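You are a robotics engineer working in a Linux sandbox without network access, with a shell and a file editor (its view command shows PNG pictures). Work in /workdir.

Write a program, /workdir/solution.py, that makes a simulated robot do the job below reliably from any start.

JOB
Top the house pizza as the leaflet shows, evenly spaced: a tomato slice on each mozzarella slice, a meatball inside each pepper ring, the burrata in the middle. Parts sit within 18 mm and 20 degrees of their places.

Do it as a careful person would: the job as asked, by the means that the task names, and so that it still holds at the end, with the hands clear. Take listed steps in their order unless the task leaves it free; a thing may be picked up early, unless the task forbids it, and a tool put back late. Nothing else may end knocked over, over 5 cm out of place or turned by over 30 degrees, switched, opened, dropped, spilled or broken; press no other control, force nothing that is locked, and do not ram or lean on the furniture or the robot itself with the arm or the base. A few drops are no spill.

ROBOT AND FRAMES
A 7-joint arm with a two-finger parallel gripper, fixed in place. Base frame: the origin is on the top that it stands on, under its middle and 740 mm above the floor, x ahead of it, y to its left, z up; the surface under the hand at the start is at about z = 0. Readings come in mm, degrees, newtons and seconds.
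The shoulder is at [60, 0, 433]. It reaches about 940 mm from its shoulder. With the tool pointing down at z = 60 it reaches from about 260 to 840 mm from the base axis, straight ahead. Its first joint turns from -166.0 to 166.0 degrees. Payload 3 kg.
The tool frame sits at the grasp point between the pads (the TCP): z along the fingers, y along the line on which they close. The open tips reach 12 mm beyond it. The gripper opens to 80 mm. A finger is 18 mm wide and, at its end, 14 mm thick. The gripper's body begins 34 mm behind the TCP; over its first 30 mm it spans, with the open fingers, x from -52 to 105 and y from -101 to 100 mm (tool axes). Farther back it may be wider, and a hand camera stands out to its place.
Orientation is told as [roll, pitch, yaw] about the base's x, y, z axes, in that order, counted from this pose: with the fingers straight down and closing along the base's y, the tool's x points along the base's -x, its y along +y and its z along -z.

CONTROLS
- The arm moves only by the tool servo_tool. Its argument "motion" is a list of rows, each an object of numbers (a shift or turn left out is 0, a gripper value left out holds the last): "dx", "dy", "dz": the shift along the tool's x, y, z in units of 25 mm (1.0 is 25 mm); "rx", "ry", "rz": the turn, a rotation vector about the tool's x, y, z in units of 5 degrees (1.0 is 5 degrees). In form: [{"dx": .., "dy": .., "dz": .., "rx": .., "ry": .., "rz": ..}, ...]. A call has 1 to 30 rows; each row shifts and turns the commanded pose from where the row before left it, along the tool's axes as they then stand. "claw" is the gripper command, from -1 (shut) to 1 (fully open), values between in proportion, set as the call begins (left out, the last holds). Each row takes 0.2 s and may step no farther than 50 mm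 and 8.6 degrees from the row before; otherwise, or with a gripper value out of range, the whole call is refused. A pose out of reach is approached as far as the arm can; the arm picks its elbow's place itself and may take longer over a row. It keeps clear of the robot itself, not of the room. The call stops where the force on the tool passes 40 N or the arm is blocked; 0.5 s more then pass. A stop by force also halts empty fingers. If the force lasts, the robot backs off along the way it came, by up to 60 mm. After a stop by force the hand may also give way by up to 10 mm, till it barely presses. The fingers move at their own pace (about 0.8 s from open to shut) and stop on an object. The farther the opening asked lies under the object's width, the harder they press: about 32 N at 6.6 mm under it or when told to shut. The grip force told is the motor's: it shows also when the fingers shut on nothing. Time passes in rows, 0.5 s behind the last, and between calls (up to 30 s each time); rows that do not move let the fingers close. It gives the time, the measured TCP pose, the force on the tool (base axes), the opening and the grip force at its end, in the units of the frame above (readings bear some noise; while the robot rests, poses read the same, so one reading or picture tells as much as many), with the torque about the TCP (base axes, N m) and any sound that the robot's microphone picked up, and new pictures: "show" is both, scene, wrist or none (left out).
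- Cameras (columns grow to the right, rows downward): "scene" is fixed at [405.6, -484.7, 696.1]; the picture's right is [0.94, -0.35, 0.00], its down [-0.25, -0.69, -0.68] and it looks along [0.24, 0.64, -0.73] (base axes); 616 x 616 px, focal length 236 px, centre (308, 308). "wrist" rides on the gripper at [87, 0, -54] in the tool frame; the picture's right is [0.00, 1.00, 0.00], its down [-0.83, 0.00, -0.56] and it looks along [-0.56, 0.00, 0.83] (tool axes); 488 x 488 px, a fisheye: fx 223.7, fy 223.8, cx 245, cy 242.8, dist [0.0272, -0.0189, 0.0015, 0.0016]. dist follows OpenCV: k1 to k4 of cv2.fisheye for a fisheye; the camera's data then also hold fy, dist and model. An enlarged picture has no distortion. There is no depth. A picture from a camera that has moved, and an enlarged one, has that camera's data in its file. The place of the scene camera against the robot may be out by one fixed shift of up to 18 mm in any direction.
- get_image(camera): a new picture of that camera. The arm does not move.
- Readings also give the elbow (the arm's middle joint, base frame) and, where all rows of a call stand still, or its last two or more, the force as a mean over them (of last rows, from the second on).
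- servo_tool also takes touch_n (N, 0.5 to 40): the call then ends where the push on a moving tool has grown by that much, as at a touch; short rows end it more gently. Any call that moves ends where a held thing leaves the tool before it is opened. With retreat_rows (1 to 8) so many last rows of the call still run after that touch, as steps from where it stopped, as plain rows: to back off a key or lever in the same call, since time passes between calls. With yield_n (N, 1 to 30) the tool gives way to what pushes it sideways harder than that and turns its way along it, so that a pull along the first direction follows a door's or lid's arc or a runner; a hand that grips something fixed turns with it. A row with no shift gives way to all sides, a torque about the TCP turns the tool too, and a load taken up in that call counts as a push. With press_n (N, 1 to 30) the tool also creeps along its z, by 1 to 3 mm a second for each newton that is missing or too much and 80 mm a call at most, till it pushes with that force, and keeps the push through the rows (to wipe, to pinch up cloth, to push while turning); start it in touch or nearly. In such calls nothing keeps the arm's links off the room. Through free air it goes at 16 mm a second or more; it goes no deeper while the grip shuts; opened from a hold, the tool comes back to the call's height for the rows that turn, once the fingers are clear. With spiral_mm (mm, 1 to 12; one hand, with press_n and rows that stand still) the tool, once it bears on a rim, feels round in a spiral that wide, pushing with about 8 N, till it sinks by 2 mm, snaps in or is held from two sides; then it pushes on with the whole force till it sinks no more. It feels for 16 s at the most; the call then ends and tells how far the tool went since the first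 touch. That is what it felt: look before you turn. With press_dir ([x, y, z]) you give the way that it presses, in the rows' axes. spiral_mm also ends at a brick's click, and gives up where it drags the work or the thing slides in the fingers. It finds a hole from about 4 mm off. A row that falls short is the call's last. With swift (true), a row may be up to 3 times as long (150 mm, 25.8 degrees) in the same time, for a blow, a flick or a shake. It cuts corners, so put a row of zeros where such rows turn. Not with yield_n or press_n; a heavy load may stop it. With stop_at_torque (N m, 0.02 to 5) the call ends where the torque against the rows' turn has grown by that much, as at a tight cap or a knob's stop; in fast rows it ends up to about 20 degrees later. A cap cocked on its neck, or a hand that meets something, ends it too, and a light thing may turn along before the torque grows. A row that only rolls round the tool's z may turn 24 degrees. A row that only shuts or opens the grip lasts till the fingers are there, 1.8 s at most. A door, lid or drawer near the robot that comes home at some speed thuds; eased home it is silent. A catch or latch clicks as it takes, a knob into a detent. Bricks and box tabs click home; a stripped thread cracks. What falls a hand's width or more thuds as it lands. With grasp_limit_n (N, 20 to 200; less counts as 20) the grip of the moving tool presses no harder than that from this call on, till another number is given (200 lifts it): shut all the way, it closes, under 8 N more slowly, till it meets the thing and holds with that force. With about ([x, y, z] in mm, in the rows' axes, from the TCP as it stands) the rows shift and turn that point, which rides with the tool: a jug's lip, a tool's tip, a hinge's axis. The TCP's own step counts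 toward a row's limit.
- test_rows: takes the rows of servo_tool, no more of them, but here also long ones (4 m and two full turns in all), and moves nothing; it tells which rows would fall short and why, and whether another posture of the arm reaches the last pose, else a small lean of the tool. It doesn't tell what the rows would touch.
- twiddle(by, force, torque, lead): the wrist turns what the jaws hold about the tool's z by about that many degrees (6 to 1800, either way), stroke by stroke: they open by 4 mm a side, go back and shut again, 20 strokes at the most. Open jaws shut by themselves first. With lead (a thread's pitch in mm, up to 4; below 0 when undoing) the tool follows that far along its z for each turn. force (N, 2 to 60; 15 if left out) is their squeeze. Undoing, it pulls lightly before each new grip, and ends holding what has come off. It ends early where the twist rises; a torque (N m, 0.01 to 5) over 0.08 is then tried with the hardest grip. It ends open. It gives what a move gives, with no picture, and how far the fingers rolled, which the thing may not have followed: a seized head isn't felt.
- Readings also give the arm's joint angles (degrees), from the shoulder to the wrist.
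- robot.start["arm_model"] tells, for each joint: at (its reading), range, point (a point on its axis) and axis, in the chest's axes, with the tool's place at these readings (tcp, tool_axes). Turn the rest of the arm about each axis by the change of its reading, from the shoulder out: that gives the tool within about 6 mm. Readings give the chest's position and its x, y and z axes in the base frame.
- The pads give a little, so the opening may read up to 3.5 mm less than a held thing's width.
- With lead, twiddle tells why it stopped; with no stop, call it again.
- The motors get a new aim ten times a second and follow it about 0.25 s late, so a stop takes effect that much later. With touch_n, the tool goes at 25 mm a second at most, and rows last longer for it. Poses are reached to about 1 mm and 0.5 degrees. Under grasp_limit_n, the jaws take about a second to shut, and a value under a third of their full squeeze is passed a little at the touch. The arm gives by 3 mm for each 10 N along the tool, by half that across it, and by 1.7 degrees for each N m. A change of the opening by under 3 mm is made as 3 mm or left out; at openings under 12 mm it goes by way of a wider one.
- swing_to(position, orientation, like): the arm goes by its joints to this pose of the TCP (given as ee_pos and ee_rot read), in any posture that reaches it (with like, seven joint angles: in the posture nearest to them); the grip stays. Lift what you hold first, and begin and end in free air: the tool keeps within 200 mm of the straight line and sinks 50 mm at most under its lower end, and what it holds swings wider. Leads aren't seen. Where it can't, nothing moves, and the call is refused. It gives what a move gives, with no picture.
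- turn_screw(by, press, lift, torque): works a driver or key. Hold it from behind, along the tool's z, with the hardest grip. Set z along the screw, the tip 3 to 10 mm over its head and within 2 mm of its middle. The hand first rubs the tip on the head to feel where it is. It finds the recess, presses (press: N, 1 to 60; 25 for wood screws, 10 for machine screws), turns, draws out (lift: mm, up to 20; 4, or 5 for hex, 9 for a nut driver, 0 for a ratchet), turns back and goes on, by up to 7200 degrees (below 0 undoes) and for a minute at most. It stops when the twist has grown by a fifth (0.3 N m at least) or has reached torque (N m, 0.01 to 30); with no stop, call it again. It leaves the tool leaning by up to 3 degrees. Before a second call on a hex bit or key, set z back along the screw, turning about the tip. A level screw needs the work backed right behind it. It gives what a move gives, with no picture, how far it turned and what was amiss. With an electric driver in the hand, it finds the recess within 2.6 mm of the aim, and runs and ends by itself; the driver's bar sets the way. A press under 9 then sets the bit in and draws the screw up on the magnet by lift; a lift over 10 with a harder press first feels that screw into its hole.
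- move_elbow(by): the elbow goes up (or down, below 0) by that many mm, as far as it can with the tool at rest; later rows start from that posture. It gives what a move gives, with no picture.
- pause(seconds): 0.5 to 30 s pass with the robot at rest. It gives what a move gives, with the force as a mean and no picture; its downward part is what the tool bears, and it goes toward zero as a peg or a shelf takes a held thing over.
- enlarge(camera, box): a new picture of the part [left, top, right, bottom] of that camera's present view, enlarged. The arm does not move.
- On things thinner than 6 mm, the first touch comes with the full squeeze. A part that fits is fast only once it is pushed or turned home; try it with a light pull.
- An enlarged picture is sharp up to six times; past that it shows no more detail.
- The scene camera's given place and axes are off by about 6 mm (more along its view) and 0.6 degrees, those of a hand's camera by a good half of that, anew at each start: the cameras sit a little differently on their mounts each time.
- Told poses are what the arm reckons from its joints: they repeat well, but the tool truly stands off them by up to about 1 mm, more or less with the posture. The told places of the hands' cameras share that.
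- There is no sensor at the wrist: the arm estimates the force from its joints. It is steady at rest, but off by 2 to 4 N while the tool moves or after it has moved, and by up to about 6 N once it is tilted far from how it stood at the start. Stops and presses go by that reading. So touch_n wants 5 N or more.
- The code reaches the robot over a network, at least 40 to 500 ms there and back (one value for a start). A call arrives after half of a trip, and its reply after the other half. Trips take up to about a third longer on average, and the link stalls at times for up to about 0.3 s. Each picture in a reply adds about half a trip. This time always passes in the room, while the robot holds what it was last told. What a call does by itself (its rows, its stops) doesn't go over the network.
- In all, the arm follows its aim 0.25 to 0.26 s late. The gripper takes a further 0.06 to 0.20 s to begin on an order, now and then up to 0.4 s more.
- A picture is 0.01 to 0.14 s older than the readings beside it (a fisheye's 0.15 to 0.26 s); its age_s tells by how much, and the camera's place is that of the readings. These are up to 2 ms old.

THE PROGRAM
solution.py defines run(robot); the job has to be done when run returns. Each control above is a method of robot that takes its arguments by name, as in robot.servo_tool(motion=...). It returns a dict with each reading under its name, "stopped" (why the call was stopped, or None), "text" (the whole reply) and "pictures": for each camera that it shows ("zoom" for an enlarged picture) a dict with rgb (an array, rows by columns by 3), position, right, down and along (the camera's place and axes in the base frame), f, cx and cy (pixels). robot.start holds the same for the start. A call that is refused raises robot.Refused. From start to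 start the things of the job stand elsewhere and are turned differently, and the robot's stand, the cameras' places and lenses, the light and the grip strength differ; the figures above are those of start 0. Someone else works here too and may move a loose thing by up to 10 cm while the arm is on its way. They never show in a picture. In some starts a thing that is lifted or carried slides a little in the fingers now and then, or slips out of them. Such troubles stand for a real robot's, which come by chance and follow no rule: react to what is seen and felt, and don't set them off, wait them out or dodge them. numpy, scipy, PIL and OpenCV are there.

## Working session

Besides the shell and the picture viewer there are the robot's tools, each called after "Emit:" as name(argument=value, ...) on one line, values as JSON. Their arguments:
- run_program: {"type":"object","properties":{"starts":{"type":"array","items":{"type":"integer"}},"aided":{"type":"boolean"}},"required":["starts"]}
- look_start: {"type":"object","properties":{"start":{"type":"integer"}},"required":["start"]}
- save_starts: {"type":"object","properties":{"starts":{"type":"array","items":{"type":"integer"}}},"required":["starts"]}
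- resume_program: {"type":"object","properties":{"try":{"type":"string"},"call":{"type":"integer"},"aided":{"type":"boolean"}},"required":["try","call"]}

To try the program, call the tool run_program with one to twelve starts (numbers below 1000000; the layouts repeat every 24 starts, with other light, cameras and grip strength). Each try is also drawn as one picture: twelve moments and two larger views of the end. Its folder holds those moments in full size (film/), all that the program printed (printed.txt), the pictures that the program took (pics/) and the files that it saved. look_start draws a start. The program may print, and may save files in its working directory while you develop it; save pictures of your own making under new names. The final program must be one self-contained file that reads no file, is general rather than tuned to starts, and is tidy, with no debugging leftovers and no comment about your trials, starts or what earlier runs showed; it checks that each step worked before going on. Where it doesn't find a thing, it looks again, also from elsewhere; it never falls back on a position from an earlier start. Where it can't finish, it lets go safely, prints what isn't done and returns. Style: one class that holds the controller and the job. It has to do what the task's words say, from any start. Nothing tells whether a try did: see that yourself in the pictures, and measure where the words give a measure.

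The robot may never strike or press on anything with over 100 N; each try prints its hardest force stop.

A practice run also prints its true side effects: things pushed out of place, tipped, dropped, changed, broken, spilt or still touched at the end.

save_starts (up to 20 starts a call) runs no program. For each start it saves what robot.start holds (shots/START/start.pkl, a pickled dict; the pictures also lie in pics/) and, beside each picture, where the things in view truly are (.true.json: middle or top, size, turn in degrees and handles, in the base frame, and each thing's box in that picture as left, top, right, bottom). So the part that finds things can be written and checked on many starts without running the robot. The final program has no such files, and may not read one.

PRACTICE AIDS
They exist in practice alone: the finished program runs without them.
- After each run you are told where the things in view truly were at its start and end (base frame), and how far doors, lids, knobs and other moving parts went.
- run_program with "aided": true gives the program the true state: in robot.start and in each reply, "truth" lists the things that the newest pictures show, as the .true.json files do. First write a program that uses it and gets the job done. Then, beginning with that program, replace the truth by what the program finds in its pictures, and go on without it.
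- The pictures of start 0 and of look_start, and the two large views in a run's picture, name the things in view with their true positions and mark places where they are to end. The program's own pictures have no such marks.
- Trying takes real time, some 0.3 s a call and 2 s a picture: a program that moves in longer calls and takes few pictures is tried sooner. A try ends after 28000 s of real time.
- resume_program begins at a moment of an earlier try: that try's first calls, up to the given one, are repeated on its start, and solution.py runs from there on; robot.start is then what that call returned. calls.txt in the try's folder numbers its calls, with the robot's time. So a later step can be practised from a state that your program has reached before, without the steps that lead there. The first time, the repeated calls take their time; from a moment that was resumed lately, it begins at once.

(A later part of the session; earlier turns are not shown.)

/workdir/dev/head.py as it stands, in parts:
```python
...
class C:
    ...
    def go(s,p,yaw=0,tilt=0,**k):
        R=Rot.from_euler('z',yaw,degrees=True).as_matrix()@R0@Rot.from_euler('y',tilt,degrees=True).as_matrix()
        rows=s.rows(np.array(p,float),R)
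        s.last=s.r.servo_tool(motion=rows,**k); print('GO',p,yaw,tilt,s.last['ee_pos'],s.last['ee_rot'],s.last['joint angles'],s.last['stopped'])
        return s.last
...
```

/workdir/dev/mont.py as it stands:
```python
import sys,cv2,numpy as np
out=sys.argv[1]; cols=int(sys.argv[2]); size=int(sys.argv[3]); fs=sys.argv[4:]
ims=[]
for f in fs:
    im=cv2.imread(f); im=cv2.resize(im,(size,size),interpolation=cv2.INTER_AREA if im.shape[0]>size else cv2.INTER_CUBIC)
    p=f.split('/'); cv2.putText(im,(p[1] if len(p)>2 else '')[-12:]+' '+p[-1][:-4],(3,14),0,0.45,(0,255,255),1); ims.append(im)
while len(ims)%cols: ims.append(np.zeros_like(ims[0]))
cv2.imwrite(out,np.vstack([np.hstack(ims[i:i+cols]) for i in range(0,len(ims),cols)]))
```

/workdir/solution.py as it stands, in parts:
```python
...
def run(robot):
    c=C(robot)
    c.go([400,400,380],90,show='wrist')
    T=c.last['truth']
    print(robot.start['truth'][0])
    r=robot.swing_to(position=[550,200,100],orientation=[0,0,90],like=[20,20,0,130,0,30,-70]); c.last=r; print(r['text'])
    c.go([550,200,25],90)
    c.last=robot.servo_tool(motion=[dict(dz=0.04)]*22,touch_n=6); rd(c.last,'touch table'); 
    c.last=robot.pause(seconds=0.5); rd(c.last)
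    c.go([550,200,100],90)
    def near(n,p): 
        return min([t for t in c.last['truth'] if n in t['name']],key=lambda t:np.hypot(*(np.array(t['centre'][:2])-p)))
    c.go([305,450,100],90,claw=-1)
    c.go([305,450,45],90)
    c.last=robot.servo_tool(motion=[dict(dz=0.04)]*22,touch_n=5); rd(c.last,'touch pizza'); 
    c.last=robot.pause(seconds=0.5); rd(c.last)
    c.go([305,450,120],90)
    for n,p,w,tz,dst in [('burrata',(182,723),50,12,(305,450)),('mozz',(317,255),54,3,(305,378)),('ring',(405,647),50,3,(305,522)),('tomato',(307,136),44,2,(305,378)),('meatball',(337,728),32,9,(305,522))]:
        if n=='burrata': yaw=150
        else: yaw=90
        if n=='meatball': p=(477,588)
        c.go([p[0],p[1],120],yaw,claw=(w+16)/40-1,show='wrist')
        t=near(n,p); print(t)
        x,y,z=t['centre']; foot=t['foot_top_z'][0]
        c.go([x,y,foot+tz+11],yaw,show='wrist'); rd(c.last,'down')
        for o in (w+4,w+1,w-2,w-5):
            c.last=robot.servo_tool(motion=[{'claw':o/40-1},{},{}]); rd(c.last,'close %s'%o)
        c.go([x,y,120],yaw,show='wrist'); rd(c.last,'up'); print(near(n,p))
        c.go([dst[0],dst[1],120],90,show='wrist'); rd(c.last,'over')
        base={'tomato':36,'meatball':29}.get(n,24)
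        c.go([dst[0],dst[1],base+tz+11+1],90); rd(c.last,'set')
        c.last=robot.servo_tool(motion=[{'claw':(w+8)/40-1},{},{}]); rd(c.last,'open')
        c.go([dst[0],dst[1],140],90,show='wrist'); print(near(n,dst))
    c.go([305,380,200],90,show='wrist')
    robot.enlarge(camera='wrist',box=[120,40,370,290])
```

Emit:
run_program(starts=[21], aided=true)

```text
start 21: the program crashed; ended at 15 s after 7 calls; force stops 0; side effects: none; picture: runs/008_start21/film.png
truly, at the start (base frame, mm): mozzarella slice middle [533.0, 477.0, 6.0], turned 130.0 degrees; mozzarella slice middle [317.0, 255.0, 18.0], turned 170.0 degrees; mozzarella slice middle [229.0, 256.0, 18.0], turned 129.0 degrees; vine tomato slice middle [614.0, 358.0, 5.0], turned 159.0 degrees; vine tomato slice middle [307.0, 136.0, 17.0], turned 27.0 degrees; vine tomato slice middle [229.0, 168.0, 17.0], turned -129.0 degrees; yellow pepper ring middle [405.0, 647.0, 19.0], turned -133.0 degrees; yellow pepper ring middle [317.0, 646.0, 19.0], turned -49.0 degrees; yellow pepper ring middle [229.0, 648.0, 19.0], turned 87.0 degrees; beef meatball middle [477.0, 588.0, 14.0], turned -62.0 degrees; beef meatball middle [337.0, 728.0, 26.0], turned -13.0 degrees; beef meatball middle [261.0, 751.0, 26.0], turned -136.0 degrees; burrata middle [182.0, 723.0, 34.0], turned -112.0 degrees
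truly, at the end (base frame, mm): mozzarella slice middle [533.0, 477.0, 6.0], turned 130.0 degrees; mozzarella slice middle [317.0, 255.0, 18.0], turned 170.0 degrees; mozzarella slice middle [229.0, 256.0, 18.0], turned 129.0 degrees; vine tomato slice middle [614.0, 358.0, 5.0], turned 159.0 degrees; vine tomato slice middle [307.0, 136.0, 17.0], turned 27.0 degrees; vine tomato slice middle [229.0, 168.0, 17.0], turned -129.0 degrees; yellow pepper ring middle [405.0, 647.0, 19.0], turned -133.0 degrees; yellow pepper ring middle [317.0, 646.0, 19.0], turned -49.0 degrees; yellow pepper ring middle [229.0, 648.0, 19.0], turned 87.0 degrees; beef meatball middle [477.0, 588.0, 14.0], turned -62.0 degrees; beef meatball middle [337.0, 728.0, 26.0], turned -13.0 degrees; beef meatball middle [261.0, 751.0, 26.0], turned -136.0 degrees; burrata middle [182.0, 723.0, 34.0], turned -112.0 degrees; sauced pizza middle [305.0, 450.0, 21.0], turned 90.0 degrees; topping board middle [300.0, 450.0, 6.0], turned 90.0 degrees
GO [400, 400, 380] 90 0 [398.8, 400.2, 379.9] [-0.2, 0.3, 90.0] [34.0, -0.6, 15.8, 127.1, -0.2, 53.5, -40.0] None
{'name': 'mozzarella slice', 'centre': [533.0, 477.0, 6.0], 'size': [54.0, 54.0, 12.0], 'yaw': 130.0, 'tilt': 0, 'foot_top_z': [0.0, 12.0]}
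time_s: 5.7
ee_pos: [550.2, 199.7, 100.0]
ee_rot: [0.0, -0.2, 89.9]
contact_force: [-1.3, 1.5, 0.5]
torque: [-0.23, -0.1, 0.15]
width: 80.0
grasp_force: 0.0
joint angles: [19.8, 34.3, 1.9, 128.1, -2.9, 17.5, -65.8]
elbow: [290.9, 85.9, 648.1]
chest position: [0.2, -0.0, 433.1]
chest axes: [[1.0, -0.0002, 0.0], [0.0002, 1.0, 0.0], [0.0, 0.0, 1.0]]
GO [550, 200, 25] 90 0 [550.1, 200.5, 24.9] [0.0, 0.3, 89.9] [20.9, 46.2, 0.8, 122.4, -4.2, 11.6, -64.3] None
   touch table 11.4 [550.1, 200.0, 12.5] F [-0.9, 1.4, 1.0] w 80.0 g 0.0 stopped in row 16: the force on the tool changed by as much as was asked; the commanded pose now lies on the row's line, as far along as the tool got []
    12.9 [550.1, 200.0, 12.5] F [-1.0, 1.3, 0.9] w 80.0 g 0.0 None []
GO [550, 200, 100] 90 0 [549.6, 199.8, 99.7] [0.0, -0.1, 90.5] [18.9, 34.3, 2.7, 128.1, -4.5, 17.6, -65.1] None
Traceback (most recent call last):
  File "solution.py", line 41, in run
    c.go([305,450,100],90,claw=-1)
    ~~~~^^^^^^^^^^^^^^^^^^^^^^^^^^
  File "solution.py", line 21, in go
    rows[0].update({'claw':k.pop('claw')} if 'claw' in k else {}); s.last=s.r.servo_tool(motion=rows,**k); print('GO',p,yaw,tilt,s.last['ee_pos'],s.last['ee_rot'],s.last['joint angles'],s.last['stopped'])
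                                                                          ~~~~~~~~~~~~~~^^^^^^^^^^^^^^^^^
Refused: a row must be an object with the names that the interface gives
```

```bash
cd /workdir; python3 - <<'E'
s=open('/workdir/solution.py').read()
s=s.replace("rows[0].update({'claw':k.pop('claw')} if 'claw' in k else {}); ","")
s=s.replace("motion=[{'claw':o/40-1},{},{}]","motion=[{},{},{}],claw=o/40-1").replace("motion=[{'claw':(w+8)/40-1},{},{}]","motion=[{},{},{}],claw=(w+8)/40-1")
s=s.replace("print('GO',p,yaw,tilt,s.last['ee_pos'],s.last['ee_rot'],s.last['joint angles'],s.last['stopped'])","pass")
s=s.replace("print(r['text'])","pass").replace("print(robot.start['truth'][0])","").replace("print(t)","")
open('/workdir/solution.py','w').write(s)
E
```

```text
(no output)
```

Emit:
run_program(starts=[21], aided=true)

```text
start 21: the program ran to its end; ended at 133 s after 68 calls; force stops 0; side effects: none; picture: runs/009_start21/film.png
truly, at the start (base frame, mm): mozzarella slice middle [533.0, 477.0, 6.0], turned 130.0 degrees; mozzarella slice middle [317.0, 255.0, 18.0], turned 170.0 degrees; mozzarella slice middle [229.0, 256.0, 18.0], turned 129.0 degrees; vine tomato slice middle [614.0, 358.0, 5.0], turned 159.0 degrees; vine tomato slice middle [307.0, 136.0, 17.0], turned 27.0 degrees; vine tomato slice middle [229.0, 168.0, 17.0], turned -129.0 degrees; yellow pepper ring middle [405.0, 647.0, 19.0], turned -133.0 degrees; yellow pepper ring middle [317.0, 646.0, 19.0], turned -49.0 degrees; yellow pepper ring middle [229.0, 648.0, 19.0], turned 87.0 degrees; beef meatball middle [477.0, 588.0, 14.0], turned -62.0 degrees; beef meatball middle [337.0, 728.0, 26.0], turned -13.0 degrees; beef meatball middle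 [261.0, 751.0, 26.0], turned -136.0 degrees; burrata middle [182.0, 723.0, 34.0], turned -112.0 degrees
truly, at the end (base frame, mm): mozzarella slice middle [533.0, 477.0, 6.0], turned 130.0 degrees; mozzarella slice middle [305.0, 377.0, 29.0], turned 170.0 degrees; mozzarella slice middle [229.0, 256.0, 18.0], turned 129.0 degrees; vine tomato slice middle [614.0, 358.0, 5.0], turned 159.0 degrees; vine tomato slice middle [305.0, 378.0, 40.0], turned 27.0 degrees; vine tomato slice middle [229.0, 168.0, 17.0], turned -129.0 degrees; yellow pepper ring middle [305.0, 522.0, 30.0], turned -132.0 degrees; yellow pepper ring middle [317.0, 646.0, 19.0], turned -49.0 degrees; yellow pepper ring middle [229.0, 648.0, 19.0], turned 87.0 degrees; beef meatball middle [305.0, 521.0, 37.0], turned -63.0 degrees; beef meatball middle [337.0, 728.0, 26.0], turned -13.0 degrees; beef meatball middle [261.0, 751.0, 26.0], turned -136.0 degrees; burrata middle [305.0, 450.0, 45.0], turned -171.0 degrees; sauced pizza middle [305.0, 450.0, 21.0], turned 90.0 degrees; topping board middle [300.0, 450.0, 6.0], turned 90.0 degrees; house pizza leaflet middle [24.0, 487.0, 133.0], turned 91.0 degrees
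6.0, 119.0]}
   over 81.7 [304.7, 521.6, 119.8] F [-1.0, 1.3, 1.3] w 49.6 g 10.1 None []
   set 83.5 [304.9, 522.6, 39.6] F [-0.6, 0.5, 0.9] w 49.6 g 9.8 None []
   open 85.3 [304.8, 522.3, 39.1] F [-0.4, 1.0, 0.7] w 58.6 g 0.1 None []
{'name': 'yellow pepper ring', 'centre': [305.0, 522.0, 30.0], 'size': [53.0, 50.0, 13.0], 'yaw': -132.0, 'tilt': 0, 'foot_top_z': [23.0, 36.0]}
   down 92.2 [307.1, 135.6, 24.5] F [-1.3, 2.4, 1.2] w 58.6 g 0.1 None []
   close 48 94.2 [306.8, 135.7, 24.4] F [-1.1, 2.1, 1.1] w 48.6 g 0.1 None []
   close 45 95.8 [306.9, 135.7, 24.4] F [-1.1, 2.1, 1.1] w 45.4 g 0.0 None []
   close 42 97.5 [307.1, 135.8, 24.5] F [-1.3, 1.3, 0.7] w 41.3 g 1.4 stopped in row 3: the held thing left the tool; the commanded pose is now the measured one []
   close 39 99.3 [307.1, 135.8, 24.4] F [-1.5, 1.4, 0.6] w 39.0 g 1.9 None []
   up 100.5 [306.6, 135.8, 50.2] F [-1.0, 1.7, -0.9] w 39.0 g 2.3 stopped in row 1: the held thing left the tool; the commanded pose is now the measured one []
{'name': 'vine tomato slice', 'centre': [307.0, 136.0, 43.0], 'size': [44.0, 44.0, 10.0], 'yaw': 27.0, 'tilt': 1, 'foot_top_z': [38.0, 48.0]}
   over 103.1 [304.7, 378.3, 119.4] F [-1.7, 1.9, 0.0] w 39.0 g 2.6 None []
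   set 104.8 [305.5, 377.9, 50.3] F [-0.2, 1.5, 1.0] w 39.0 g 2.7 None []
   open 106.7 [305.3, 377.7, 50.3] F [-0.2, 1.6, 0.9] w 52.2 g 0.0 None []
{'name': 'vine tomato slice', 'centre': [305.0, 378.0, 40.0], 'size': [44.0, 44.0, 10.0], 'yaw': 27.0, 'tilt': 0, 'foot_top_z': [35.0, 45.0]}
   down 112.8 [478.1, 589.0, 24.4] F [-2.6, -2.0, 9.0] w 48.3 g 0.1 None []
   close 36 114.8 [476.8, 590.1, 24.2] F [-6.6, -3.3, 10.6] w 37.8 g 3.1 None []
   close 33 116.6 [476.0, 590.1, 24.3] F [-4.3, 1.6, 7.7] w 33.6 g 1.3 None []
   close 30 118.2 [475.4, 589.9, 24.3] F [-7.5, -0.5, 7.6] w 32.0 g 2.8 None []
   close 27 120.5 [474.9, 590.0, 24.3] F [-7.7, -1.7, 8.8] w 30.4 g 7.8 None []
   up 122.3 [479.5, 586.2, 116.4] F [-2.7, 1.5, -0.1] w 29.8 g 6.4 None []
{'name': 'beef meatball', 'centre': [479.0, 584.0, 106.0], 'size': [32.0, 32.0, 27.0], 'yaw': -63.0, 'tilt': 1, 'foot_top_z': [92.0, 119.0]}
   over 124.6 [304.1, 521.6, 120.1] F [0.3, 2.0, -0.1] w 29.8 g 6.4 None []
   set 126.2 [305.4, 523.0, 50.4] F [-1.8, 2.0, -0.8] w 29.8 g 7.1 None []
   open 128.0 [305.2, 522.7, 49.1] F [-1.5, 1.0, -0.1] w 40.0 g 0.1 None []
{'name': 'beef meatball', 'centre': [305.0, 521.0, 37.0], 'size': [32.0, 32.0, 27.0], 'yaw': -63.0, 'tilt': 0, 'foot_top_z': [23.0, 50.0]}
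```

```bash
cd /workdir; head -34 runs/009_start21/printed.txt | cut -c1-210; ls runs/009_start21/pics/*.png | wc -l;  python3 dev/mont.py dev/m.png 5 380 $(ls runs/009_start21/pics/*.png | tail -n +4 | head -25)
```

```text
   touch table 11.5 [550.4, 200.1, 12.5] F [-0.7, 1.6, -0.1] w 80.0 g 0.1 stopped in row 16: the force on the tool changed by as much as was asked; the commanded pose now lies on the row's line, as far along as
    12.9 [550.6, 200.1, 12.4] F [-0.7, 1.6, 0.0] w 80.0 g 0.0 None []
   touch pizza 23.6 [305.1, 449.9, 34.9] F [-1.0, 2.0, 2.6] w 0.0 g 13.0 stopped in row 13: the force on the tool changed by as much as was asked; the commanded pose now lies on the row's line, as far along as 
    25.1 [305.1, 449.9, 34.9] F [-0.9, 2.0, 2.8] w 0.0 g 12.9 None []
   down 30.8 [183.1, 723.7, 35.3] F [-0.5, 1.6, 1.3] w 66.6 g 0.1 None []
   close 54 32.8 [182.9, 723.3, 34.8] F [-0.9, 0.6, 1.0] w 54.4 g 0.2 None []
   close 51 34.4 [182.9, 723.2, 34.5] F [-1.0, 0.6, 0.9] w 51.5 g 0.0 None []
   close 48 35.9 [182.9, 723.2, 34.5] F [-1.0, 0.7, 1.0] w 45.4 g 14.7 stopped in row 3: the held thing left the tool; the commanded pose is now the measured one []
   close 45 37.5 [182.9, 723.2, 34.6] F [-1.0, 0.7, 1.2] w 47.0 g 5.1 None []
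   up 38.9 [181.5, 722.4, 120.2] F [-1.1, 1.9, -0.6] w 47.0 g 5.0 None []
{'name': 'burrata', 'centre': [181.0, 723.0, 119.0], 'size': [50.0, 50.0, 43.0], 'yaw': -112.0, 'tilt': 0, 'foot_top_z': [97.0, 141.0]}
   over 41.7 [306.7, 451.1, 120.4] F [-0.4, 2.1, -1.5] w 47.0 g 5.6 None []
   set 43.3 [304.8, 448.8, 47.0] F [-1.5, 1.6, 0.2] w 47.0 g 4.7 None []
   open 45.1 [305.4, 449.6, 47.5] F [-1.2, 1.5, 1.1] w 58.2 g 0.1 None []
{'name': 'burrata', 'centre': [305.0, 450.0, 45.0], 'size': [50.0, 50.0, 43.0], 'yaw': -171.0, 'tilt': 0, 'foot_top_z': [23.0, 66.0]}
   down 50.9 [316.6, 255.7, 25.5] F [-2.1, 1.9, 1.4] w 70.1 g 0.1 None []
   close 58 52.9 [316.7, 255.5, 25.7] F [-1.9, 2.0, 0.7] w 58.2 g 0.1 None []
   close 55 54.5 [316.7, 255.5, 25.6] F [-1.8, 2.0, 0.7] w 55.0 g 0.0 None []
   close 52 56.1 [316.7, 255.5, 25.7] F [-1.7, 2.2, 1.0] w 52.8 g 0.6 None []
   close 49 57.9 [316.7, 255.5, 25.8] F [-1.6, 2.0, 1.4] w 49.3 g 1.0 None []
   up 59.5 [317.2, 254.4, 120.5] F [-1.5, 1.7, 0.4] w 49.3 g 1.1 None []
{'name': 'mozzarella slice', 'centre': [317.0, 254.0, 112.0], 'size': [54.0, 54.0, 12.0], 'yaw': 170.0, 'tilt': 0, 'foot_top_z': [106.0, 119.0]}
   over 61.4 [304.4, 378.6, 118.8] F [-2.4, 0.5, -0.8] w 49.3 g 1.0 None []
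   set 63.0 [305.4, 377.5, 39.8] F [-0.5, 1.6, 0.1] w 49.3 g 0.8 None []
   open 64.8 [305.4, 377.5, 39.9] F [-0.4, 1.9, 0.5] w 62.4 g 0.1 None []
{'name': 'mozzarella slice', 'centre': [305.0, 377.0, 29.0], 'size': [54.0, 54.0, 12.0], 'yaw': 170.0, 'tilt': 0, 'foot_top_z': [23.0, 35.0]}
   down 70.9 [405.3, 647.3, 26.3] F [-1.5, 1.2, 0.1] w 66.2 g 0.1 None []
   close 54 73.0 [405.2, 646.8, 25.8] F [-1.0, 1.0, 0.1] w 54.4 g 0.1 None []
   close 51 74.6 [405.3, 646.8, 25.9] F [-1.0, 0.7, 0.5] w 49.0 g 14.9 stopped in row 3: the held thing left the tool; the commanded pose is now the measured one []
   close 48 76.2 [405.2, 646.8, 25.8] F [-1.1, 0.7, 0.4] w 50.6 g 4.8 None []
   close 45 78.0 [405.2, 646.8, 25.8] F [-1.1, 0.6, 0.4] w 49.6 g 10.0 None []
   up 79.6 [405.2, 647.0, 119.9] F [-0.3, 1.6, -0.7] w 49.6 g 9.9 None []
{'name': 'yellow pepper ring', 'centre': [405.0, 647.0, 113.0], 'size': [53.0, 50.0, 13.0], 'yaw': -132.0, 'tilt': 0, 'foot_top_z': [106.0, 119.0]}
   over 81.7 [304.7, 521.6, 119.8] F [-1.0, 1.3, 1.3] w 49.6 g 10.1 None []
30
```

View /workdir/dev/m.png

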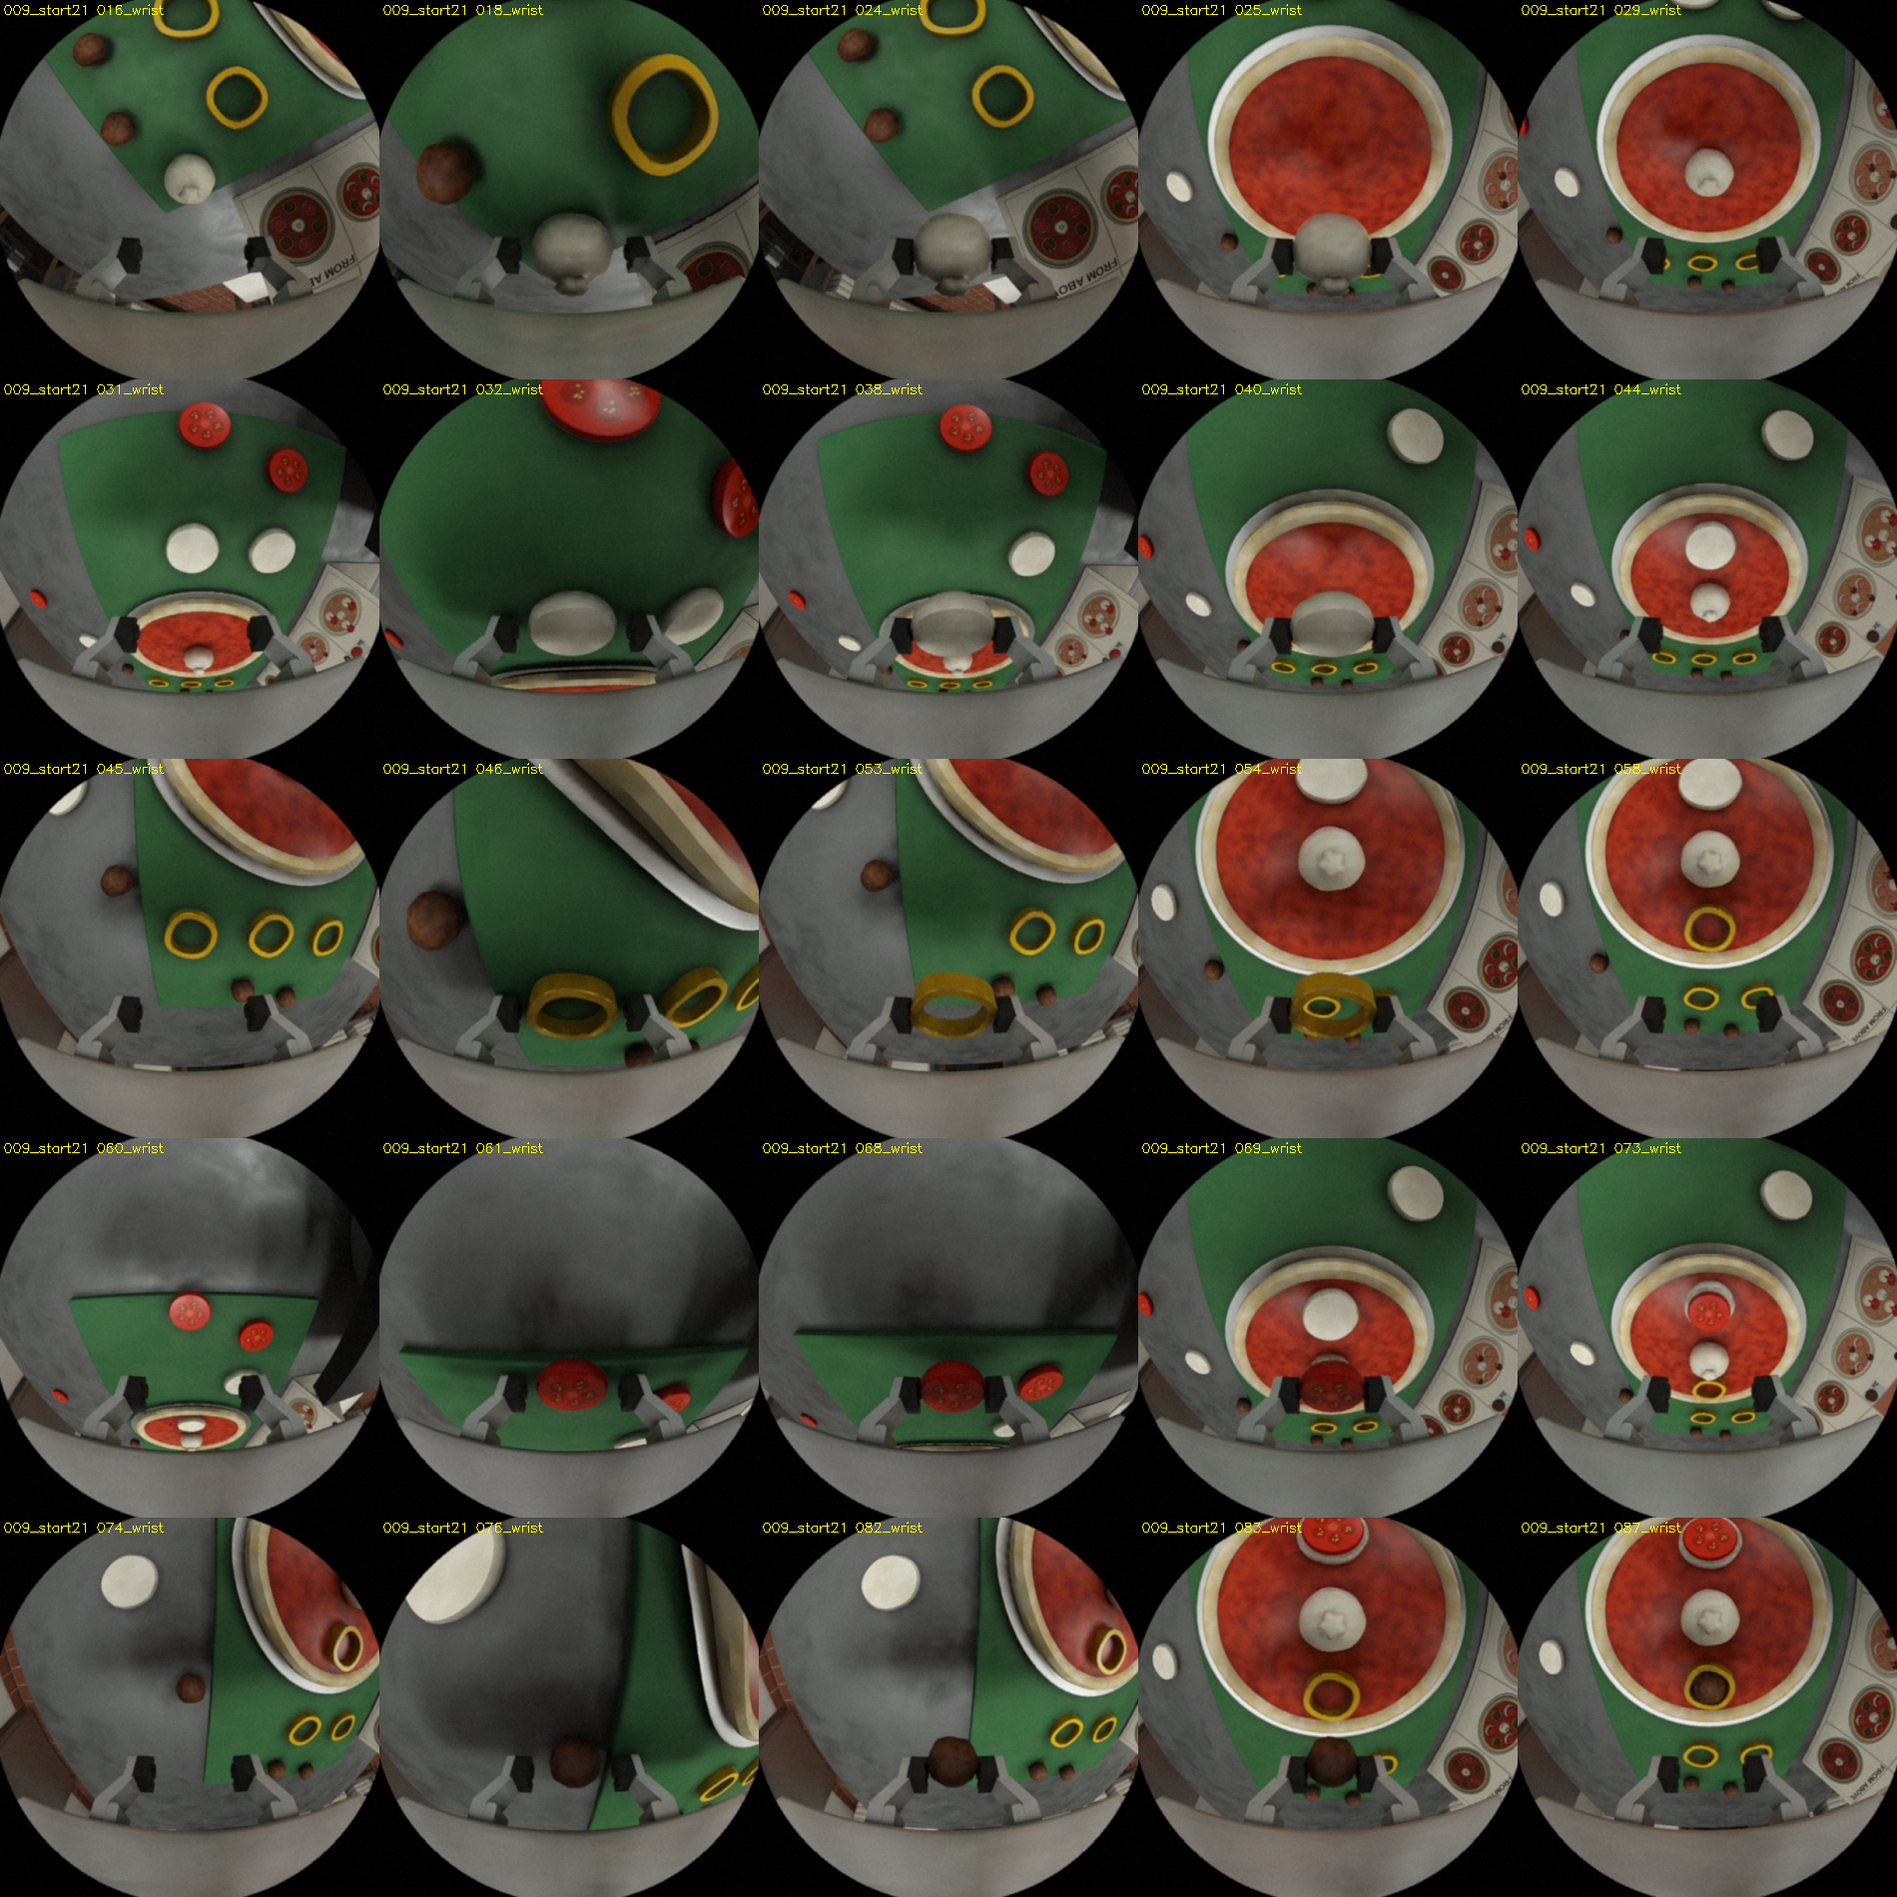

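```bash
cd /workdir; cat dev/head.py > solution.py; sed -i "s/print('GO'.*/pass/" solution.py; cat >> solution.py <<'E'
def f(r): return '%.1f/%.1f%s'%(r['width'],r['grasp_force'],'!' if r['stopped'] else '')
def run(robot):
    c=C(robot)
    c.go([400,400,380],90,show='wrist')
    def near(n,p): 
        return min([t for t in c.last['truth'] if n in t['name']],key=lambda t:np.hypot(*(np.array(t['centre'][:2])-p)))
    for n,p,w,tz in [('burrata',(182,723),50,12),('meatball',(337,728),32,9),('ring',(405,647),52,3),('mozz',(317,255),54,3),('tomato',(307,136),44,2)]:
        yaw=150 if n=='burrata' else 90
        c.go([p[0],p[1],120],yaw,claw=(w+14)/40-1,show='wrist')
        t=near(n,p)
        x,y,z=t['centre']; foot=t['foot_top_z'][0]
        c.go([x,y,foot+tz+12],yaw)
        print(n)
        for d in (1,2,3,4,5,6,8,10,14,w):
            out=[]
            out.append(f(robot.servo_tool(motion=[{}],claw=(w-d)/40-1)))
            out.append(f(robot.servo_tool(motion=[{}])))
            out.append(f(robot.pause(seconds=1)))
            out.append(f(robot.servo_tool(motion=[dict(dz=-0.4)])))
            out.append(f(robot.servo_tool(motion=[dict(dz=0.4)])))
            c.last=robot.servo_tool(motion=[{}],claw=(w+10)/40-1)
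            print('  ask',w-d,out)
        c.go([x,y,100],yaw,show='wrist'); print(near(n,p))
        robot.enlarge(camera='wrist',box=[185,170,305,290])
E
```

```text
(no output)
```

Emit:
run_program(starts=[21], aided=true)

```text
start 21: the program ran to its end; ended at 477 s after 321 calls; force stops 1, the hardest at 40 N; side effects: hp cheese2 broken; picture: runs/010_start21/film.png
truly, at the start (base frame, mm): mozzarella slice middle [533.0, 477.0, 6.0], turned 130.0 degrees; mozzarella slice middle [317.0, 255.0, 18.0], turned 170.0 degrees; mozzarella slice middle [229.0, 256.0, 18.0], turned 129.0 degrees; vine tomato slice middle [614.0, 358.0, 5.0], turned 159.0 degrees; vine tomato slice middle [307.0, 136.0, 17.0], turned 27.0 degrees; vine tomato slice middle [229.0, 168.0, 17.0], turned -129.0 degrees; yellow pepper ring middle [405.0, 647.0, 19.0], turned -133.0 degrees; yellow pepper ring middle [317.0, 646.0, 19.0], turned -49.0 degrees; yellow pepper ring middle [229.0, 648.0, 19.0], turned 87.0 degrees; beef meatball middle [477.0, 588.0, 14.0], turned -62.0 degrees; beef meatball middle [337.0, 728.0, 26.0], turned -13.0 degrees; beef meatball middle [261.0, 751.0, 26.0], turned -136.0 degrees; burrata middle [182.0, 723.0, 34.0], turned -112.0 degrees
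truly, at the end (base frame, mm): mozzarella slice middle [533.0, 477.0, 6.0], turned 130.0 degrees; mozzarella slice middle [317.0, 255.0, 18.0], turned 169.0 degrees; mozzarella slice middle [229.0, 256.0, 18.0], turned 129.0 degrees; vine tomato slice middle [614.0, 358.0, 5.0], turned 159.0 degrees; vine tomato slice middle [306.0, 136.0, 16.0], turned 32.0 degrees; vine tomato slice middle [229.0, 168.0, 17.0], turned -129.0 degrees; yellow pepper ring middle [406.0, 646.0, 19.0], turned -130.0 degrees; yellow pepper ring middle [317.0, 646.0, 19.0], turned -49.0 degrees; yellow pepper ring middle [229.0, 648.0, 19.0], turned 87.0 degrees; beef meatball middle [477.0, 588.0, 14.0], turned -62.0 degrees; beef meatball middle [338.0, 727.0, 26.0], turned -15.0 degrees; beef meatball middle [261.0, 751.0, 26.0], turned -136.0 degrees; burrata middle [181.0, 724.0, 34.0], turned -107.0 degrees; sauced pizza middle [305.0, 450.0, 21.0], turned 90.0 degrees; topping board middle [300.0, 450.0, 6.0], turned 90.0 degrees; house pizza leaflet middle [24.0, 487.0, 133.0], turned 91.0 degrees
]
  ask 50 ['50.9/2.8', '50.9/2.7', '50.9/2.5', '50.9/2.3', '50.9/3.1']
  ask 49 ['50.6/4.1', '50.6/3.5', '50.6/3.7', '50.6/3.4', '50.6/3.7']
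  ask 48 ['50.2/5.2', '50.2/5.2', '50.2/5.0', '50.2/5.2', '50.2/5.1']
  ask 47 ['49.9/7.6', '49.9/6.7', '49.9/6.9', '49.9/7.4', '49.9/6.9']
  ask 46 ['49.6/8.9', '49.6/9.4', '49.6/8.3', '49.6/9.3', '49.6/8.8']
  ask 44 ['49.0/11.0', '49.0/11.0', '49.0/11.3', '49.0/11.3', '49.0/11.3']
  ask 42 ['48.6/14.9', '48.6/15.4', '48.6/15.0', '48.6/15.5', '48.6/14.5']
  ask 38 ['48.0/20.1', '48.0/20.4', '48.0/19.8', '48.0/19.8', '48.0/19.6']
  ask 0 ['48.0/19.5', '48.0/20.0', '48.0/19.4', '48.0/19.6', '48.0/19.3']
{'name': 'yellow pepper ring', 'centre': [406.0, 646.0, 19.0], 'size': [53.0, 50.0, 13.0], 'yaw': -130.0, 'tilt': 0, 'foot_top_z': [12.0, 25.0]}
mozz
  ask 53 ['53.1/0.3', '53.1/0.3', '53.1/0.9', '53.1/0.2', '53.1/0.8']
  ask 52 ['52.5/0.6', '52.5/0.8', '52.5/1.0', '52.5/0.6', '52.5/1.1']
  ask 51 ['51.2/1.4', '50.9/0.9!', '50.9/1.1', '50.9/0.7', '50.9/1.0']
  ask 50 ['50.6/1.7', '50.6/1.1', '50.6/1.5', '50.6/1.5', '50.9/1.8']
  ask 49 ['49.9/1.9', '49.6/1.3', '49.6/2.1', '49.6/1.4', '50.2/2.2']
  ask 48 ['49.0/2.3', '48.6/1.5', '48.6/1.1', '48.6/1.4', '48.6/1.6']
  ask 46 ['47.4/3.5', '46.7/2.0', '46.7/2.5', '46.7/2.0', '47.0/3.1']
  ask 44 ['46.1/4.5', '45.4/3.5', '45.4/2.9', '45.4/3.5', '45.4/3.8']
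  ask 40 ['43.5/8.5', '42.9/6.5', '42.9/6.8', '42.9/6.8', '42.9/6.2']
  ask 0 ['36.2/15.9', '30.1/19.3', '26.6/16.0', '26.6/16.3', '26.6/15.6']
{'name': 'mozzarella slice', 'centre': [317.0, 255.0, 18.0], 'size': [54.0, 54.0, 12.0], 'yaw': 169.0, 'tilt': 0, 'foot_top_z': [12.0, 24.0]}
tomato
  ask 43 ['42.9/0.2', '42.6/0.5', '42.6/0.7', '42.6/0.4', '42.6/0.7']
  ask 42 ['42.2/0.9', '41.9/0.1!', '41.9/0.5', '41.9/1.4', '42.2/0.7']
  ask 41 ['41.9/1.6', '41.3/0.8', '41.3/0.7', '41.3/1.0', '41.6/1.3']
  ask 40 ['40.6/1.1', '35.5/10.1!', '41.0/5.1', '40.3/0.1', '41.0/1.7']
  ask 39 ['39.4/0.2', '39.4/0.1', '39.4/0.5', '39.0/0.1', '39.4/0.0']
  ask 38 ['38.1/0.2', '38.1/0.3', '38.1/0.5', '38.1/0.1', '38.4/0.4']
  ask 36 ['36.2/0.3', '36.2/0.1', '36.2/0.2', '36.2/0.0', '36.2/0.5']
  ask 34 ['34.2/0.6', '34.2/0.4', '34.2/0.0', '34.2/0.0', '34.2/0.2']
  ask 30 ['30.4/0.4', '30.4/0.0', '30.4/0.3', '30.1/0.0', '30.1/0.1!']
  ask 0 ['0.0/15.7', '0.0/15.8', '0.0/16.0', '0.0/15.8', '0.0/15.7']
{'name': 'vine tomato slice', 'centre': [306.0, 136.0, 16.0], 'size': [44.0, 44.0, 10.0], 'yaw': 32.0, 'tilt': 0, 'foot_top_z': [11.0, 21.0]}
```

```bash
cd /workdir; head -27 runs/010_start21/printed.txt | cut -c1-150; python3 dev/mont.py dev/m.png 5 300 $(ls runs/010_start21/pics/*zoom.png)
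```

```text
burrata
  ask 49 ['49.3/0.6', '49.3/0.6', '49.3/0.1', '49.0/0.1', '49.0/0.4']
  ask 48 ['48.3/0.9', '48.3/0.8', '48.3/0.2', '48.3/1.1', '48.3/0.8']
  ask 47 ['47.4/2.0!', '47.7/2.0', '47.7/2.2', '47.7/1.9', '47.7/2.5']
  ask 46 ['47.0/3.3', '47.0/2.7', '47.0/3.3', '47.0/2.7', '47.4/3.1']
  ask 45 ['47.0/3.8', '47.0/3.5', '47.0/3.1', '47.0/3.4', '47.0/3.9']
  ask 44 ['46.4/5.0', '46.4/5.0', '46.4/4.4', '46.4/5.2', '46.4/4.8']
  ask 42 ['45.4/8.1', '45.4/8.7', '45.4/8.8', '45.4/8.9', '45.4/8.0']
  ask 40 ['45.1/11.2', '45.1/11.6', '45.1/11.4', '45.1/11.0', '45.1/11.1']
  ask 36 ['44.2/17.1', '44.2/16.8', '44.2/17.2', '44.2/16.9', '44.5/16.7']
  ask 0 ['43.5/19.0', '43.5/18.6', '43.5/18.3', '43.5/18.5', '43.5/18.5']
{'name': 'burrata', 'centre': [181.0, 724.0, 34.0], 'size': [50.0, 50.0, 43.0], 'yaw': -107.0, 'tilt': 0, 'foot_top_z': [12.0, 55.0]}
meatball
  ask 31 ['31.4/0.1', '31.4/0.0', '31.4/0.0', '31.4/0.0', '31.4/0.2']
  ask 30 ['28.2/15.5!', '28.2/15.7', '28.2/15.9', '28.2/16.1', '28.2/16.1']
  ask 29 ['30.4/2.3', '30.4/1.9', '30.4/1.6', '30.4/1.4', '30.4/1.7']
  ask 28 ['29.8/2.9', '29.8/3.1', '29.8/3.9', '29.8/2.8', '30.1/3.3']
  ask 27 ['29.4/5.2', '29.4/4.7', '29.4/5.2', '29.4/5.1', '29.4/4.6']
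  ask 26 ['29.1/7.3', '29.1/7.4', '29.1/7.4', '29.1/7.0', '29.1/7.7']
  ask 24 ['28.8/11.3', '28.5/11.5', '28.5/11.9', '28.5/11.5', '28.8/11.1']
  ask 22 ['28.2/15.3', '28.2/15.6', '28.2/15.4', '28.2/15.5', '28.2/14.9']
  ask 18 ['28.2/19.8', '28.2/19.1', '28.2/18.8', '28.2/19.5', '28.2/19.3']
  ask 0 ['28.2/19.8', '28.2/20.0', '28.2/20.4', '28.2/20.8', '28.2/19.9']
{'name': 'beef meatball', 'centre': [338.0, 727.0, 26.0], 'size': [32.0, 32.0, 27.0], 'yaw': -15.0, 'tilt': 0, 'foot_top_z': [12.0, 39.0]}
ring
  ask 51 ['51.5/1.1', '51.5/0.7', '51.5/1.4', '51.5/1.1', '51.5/0.8']
  ask 50 ['50.9/2.8', '50.9/2.7', '50.9/2.5', '50.9/2.3', '50.9/3.1']
```

View /workdir/dev/m.png

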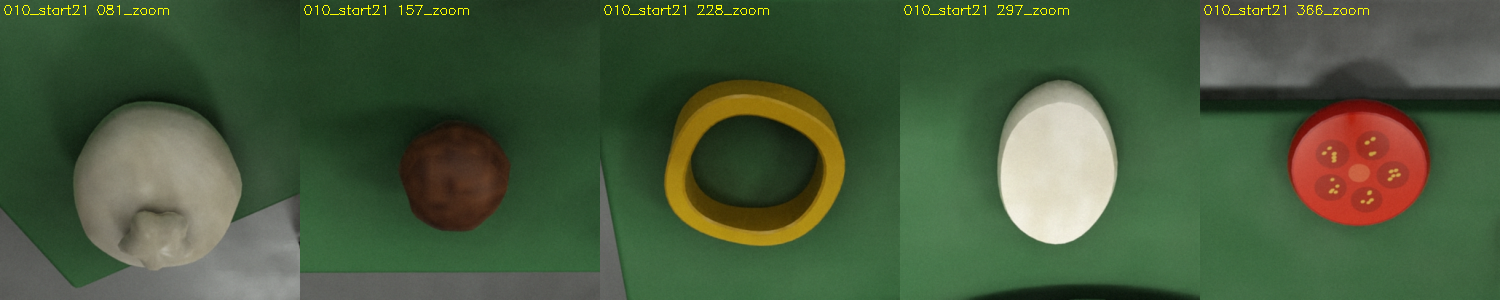

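```bash
cd /workdir; cat dev/head.py > solution.py; sed -i "s/print('GO'.*/pass/" solution.py; cat >> solution.py <<'E'
def f(r): return '%.1f/%.1f%s'%(r['width'],r['grasp_force'],('!'+('L' if 'left' in r['stopped'] else 'F')) if r['stopped'] else '')
def run(robot):
    c=C(robot)
    c.go(c.p+[0,0,130],0)
    c.go([400,400,380],90,show='wrist')
    def near(n,p): 
        return min([t for t in c.last['truth'] if n in t['name']],key=lambda t:np.hypot(*(np.array(t['centre'][:2])-p)))
    out_=open('log.txt','w')
    for n,p,w,tz,ds in [('meatball',(337,728),32,9,[2,2,2,3,3,4,6,6,8,8,8]),('tomato',(307,136),44,2,[2,3,4,4,5,5,5,6,6,6,7,7,8,8,10,12]),('mozz',(317,255),54,2,[3,3,4,4,5,5,5,6,6,6,7,7,7,8,8,8])]:
        yaw=90
        c.go([p[0],p[1],120],yaw,claw=(w+14)/40-1,show='wrist')
        t=near(n,p)
        x,y,z=t['centre']; foot=t['foot_top_z'][0]
        print(n,file=out_)
        for d in ds:
            c.go([x,y,foot+tz+12],yaw)
            out=[]
            c.last=robot.servo_tool(motion=[{}],claw=(w-d)/40-1); out.append(f(c.last))
            c.last=robot.pause(seconds=0.5); out.append(f(c.last))
            out.append(f(c.go([x,y,foot+tz+37],yaw)))
            out.append(f(c.go([x+30,y,foot+tz+37],yaw)))
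            out.append(f(c.go([x,y,foot+tz+37],yaw)))
            out.append(f(c.go([x,y,foot+tz+13],yaw)))
            c.last=robot.servo_tool(motion=[{}],claw=(w+10)/40-1)
            print('  ask',w-d,' '.join(out),file=out_)
        c.go([x,y,100],yaw,show='wrist'); print(near(n,p),file=out_)
        robot.enlarge(camera='wrist',box=[185,170,305,290])
E
```

```text
(no output)
```

Emit:
run_program(starts=[21,45], aided=true)

```text
start 21: the program ran to its end; ended at 487 s after 355 calls; force stops 0; side effects: none; picture: runs/011_start21/film.png
truly, at the start (base frame, mm): mozzarella slice middle [533.0, 477.0, 6.0], turned 130.0 degrees; mozzarella slice middle [317.0, 255.0, 18.0], turned 170.0 degrees; mozzarella slice middle [229.0, 256.0, 18.0], turned 129.0 degrees; vine tomato slice middle [614.0, 358.0, 5.0], turned 159.0 degrees; vine tomato slice middle [307.0, 136.0, 17.0], turned 27.0 degrees; vine tomato slice middle [229.0, 168.0, 17.0], turned -129.0 degrees; yellow pepper ring middle [405.0, 647.0, 19.0], turned -133.0 degrees; yellow pepper ring middle [317.0, 646.0, 19.0], turned -49.0 degrees; yellow pepper ring middle [229.0, 648.0, 19.0], turned 87.0 degrees; beef meatball middle [477.0, 588.0, 14.0], turned -62.0 degrees; beef meatball middle [337.0, 728.0, 26.0], turned -13.0 degrees; beef meatball middle [261.0, 751.0, 26.0], turned -136.0 degrees; burrata middle [182.0, 723.0, 34.0], turned -112.0 degrees
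truly, at the end (base frame, mm): mozzarella slice middle [533.0, 477.0, 6.0], turned 130.0 degrees; mozzarella slice middle [317.0, 251.0, 18.0], turned 169.0 degrees; mozzarella slice middle [229.0, 256.0, 18.0], turned 129.0 degrees; vine tomato slice middle [614.0, 358.0, 5.0], turned 159.0 degrees; vine tomato slice middle [307.0, 135.0, 17.0], turned 34.0 degrees; vine tomato slice middle [229.0, 168.0, 17.0], turned -129.0 degrees; yellow pepper ring middle [405.0, 647.0, 19.0], turned -133.0 degrees; yellow pepper ring middle [317.0, 646.0, 19.0], turned -49.0 degrees; yellow pepper ring middle [229.0, 648.0, 19.0], turned 87.0 degrees; beef meatball middle [477.0, 588.0, 14.0], turned -62.0 degrees; beef meatball middle [337.0, 732.0, 26.0], turned -14.0 degrees; beef meatball middle [261.0, 751.0, 26.0], turned -136.0 degrees; burrata middle [182.0, 723.0, 34.0], turned -112.0 degrees; sauced pizza middle [305.0, 450.0, 21.0], turned 90.0 degrees; topping board middle [300.0, 450.0, 6.0], turned 90.0 degrees; house pizza leaflet middle [24.0, 487.0, 133.0], turned 91.0 degrees

start 45: the program ran to its end; ended at 395 s after 355 calls; force stops 2, the hardest at 40 N; side effects: hp tomato2 broken; picture: runs/011_start45/film.png
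truly, at the start (base frame, mm): mozzarella slice middle [533.0, 477.0, 6.0], turned 130.0 degrees; mozzarella slice middle [317.0, 255.0, 18.0], turned 170.0 degrees; mozzarella slice middle [229.0, 256.0, 18.0], turned 129.0 degrees; vine tomato slice middle [614.0, 358.0, 5.0], turned 159.0 degrees; vine tomato slice middle [307.0, 136.0, 17.0], turned 27.0 degrees; vine tomato slice middle [229.0, 168.0, 17.0], turned -129.0 degrees; yellow pepper ring middle [405.0, 647.0, 19.0], turned -133.0 degrees; yellow pepper ring middle [317.0, 646.0, 19.0], turned -50.0 degrees; yellow pepper ring middle [229.0, 648.0, 19.0], turned 87.0 degrees; beef meatball middle [477.0, 588.0, 14.0], turned -62.0 degrees; beef meatball middle [337.0, 728.0, 26.0], turned -13.0 degrees; beef meatball middle [261.0, 751.0, 26.0], turned -136.0 degrees; burrata middle [182.0, 723.0, 34.0], turned -112.0 degrees; house pizza leaflet middle [24.0, 487.0, 133.0], turned 91.0 degrees; sauced pizza middle [305.0, 450.0, 21.0], turned 90.0 degrees; topping board middle [300.0, 450.0, 6.0], turned 90.0 degrees
truly, at the end (base frame, mm): mozzarella slice middle [533.0, 477.0, 6.0], turned 130.0 degrees; mozzarella slice middle [317.0, 252.0, 18.0], turned 168.0 degrees; mozzarella slice middle [229.0, 256.0, 18.0], turned 129.0 degrees; vine tomato slice middle [614.0, 358.0, 5.0], turned 159.0 degrees; vine tomato slice middle [307.0, 141.0, 17.0], turned 34.0 degrees; vine tomato slice middle [229.0, 168.0, 17.0], turned -129.0 degrees; yellow pepper ring middle [405.0, 647.0, 19.0], turned -133.0 degrees; yellow pepper ring middle [317.0, 646.0, 19.0], turned -50.0 degrees; yellow pepper ring middle [229.0, 648.0, 19.0], turned 87.0 degrees; beef meatball middle [477.0, 588.0, 14.0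], turned -62.0 degrees; beef meatball middle [338.0, 727.0, 26.0], turned -15.0 degrees; beef meatball middle [261.0, 751.0, 26.0], turned -136.0 degrees; burrata middle [182.0, 723.0, 34.0], turned -112.0 degrees; sauced pizza middle [305.0, 450.0, 21.0], turned 90.0 degrees; topping board middle [300.0, 450.0, 6.0], turned 90.0 degrees; house pizza leaflet middle [24.0, 487.0, 133.0], turned 91.0 degrees
```

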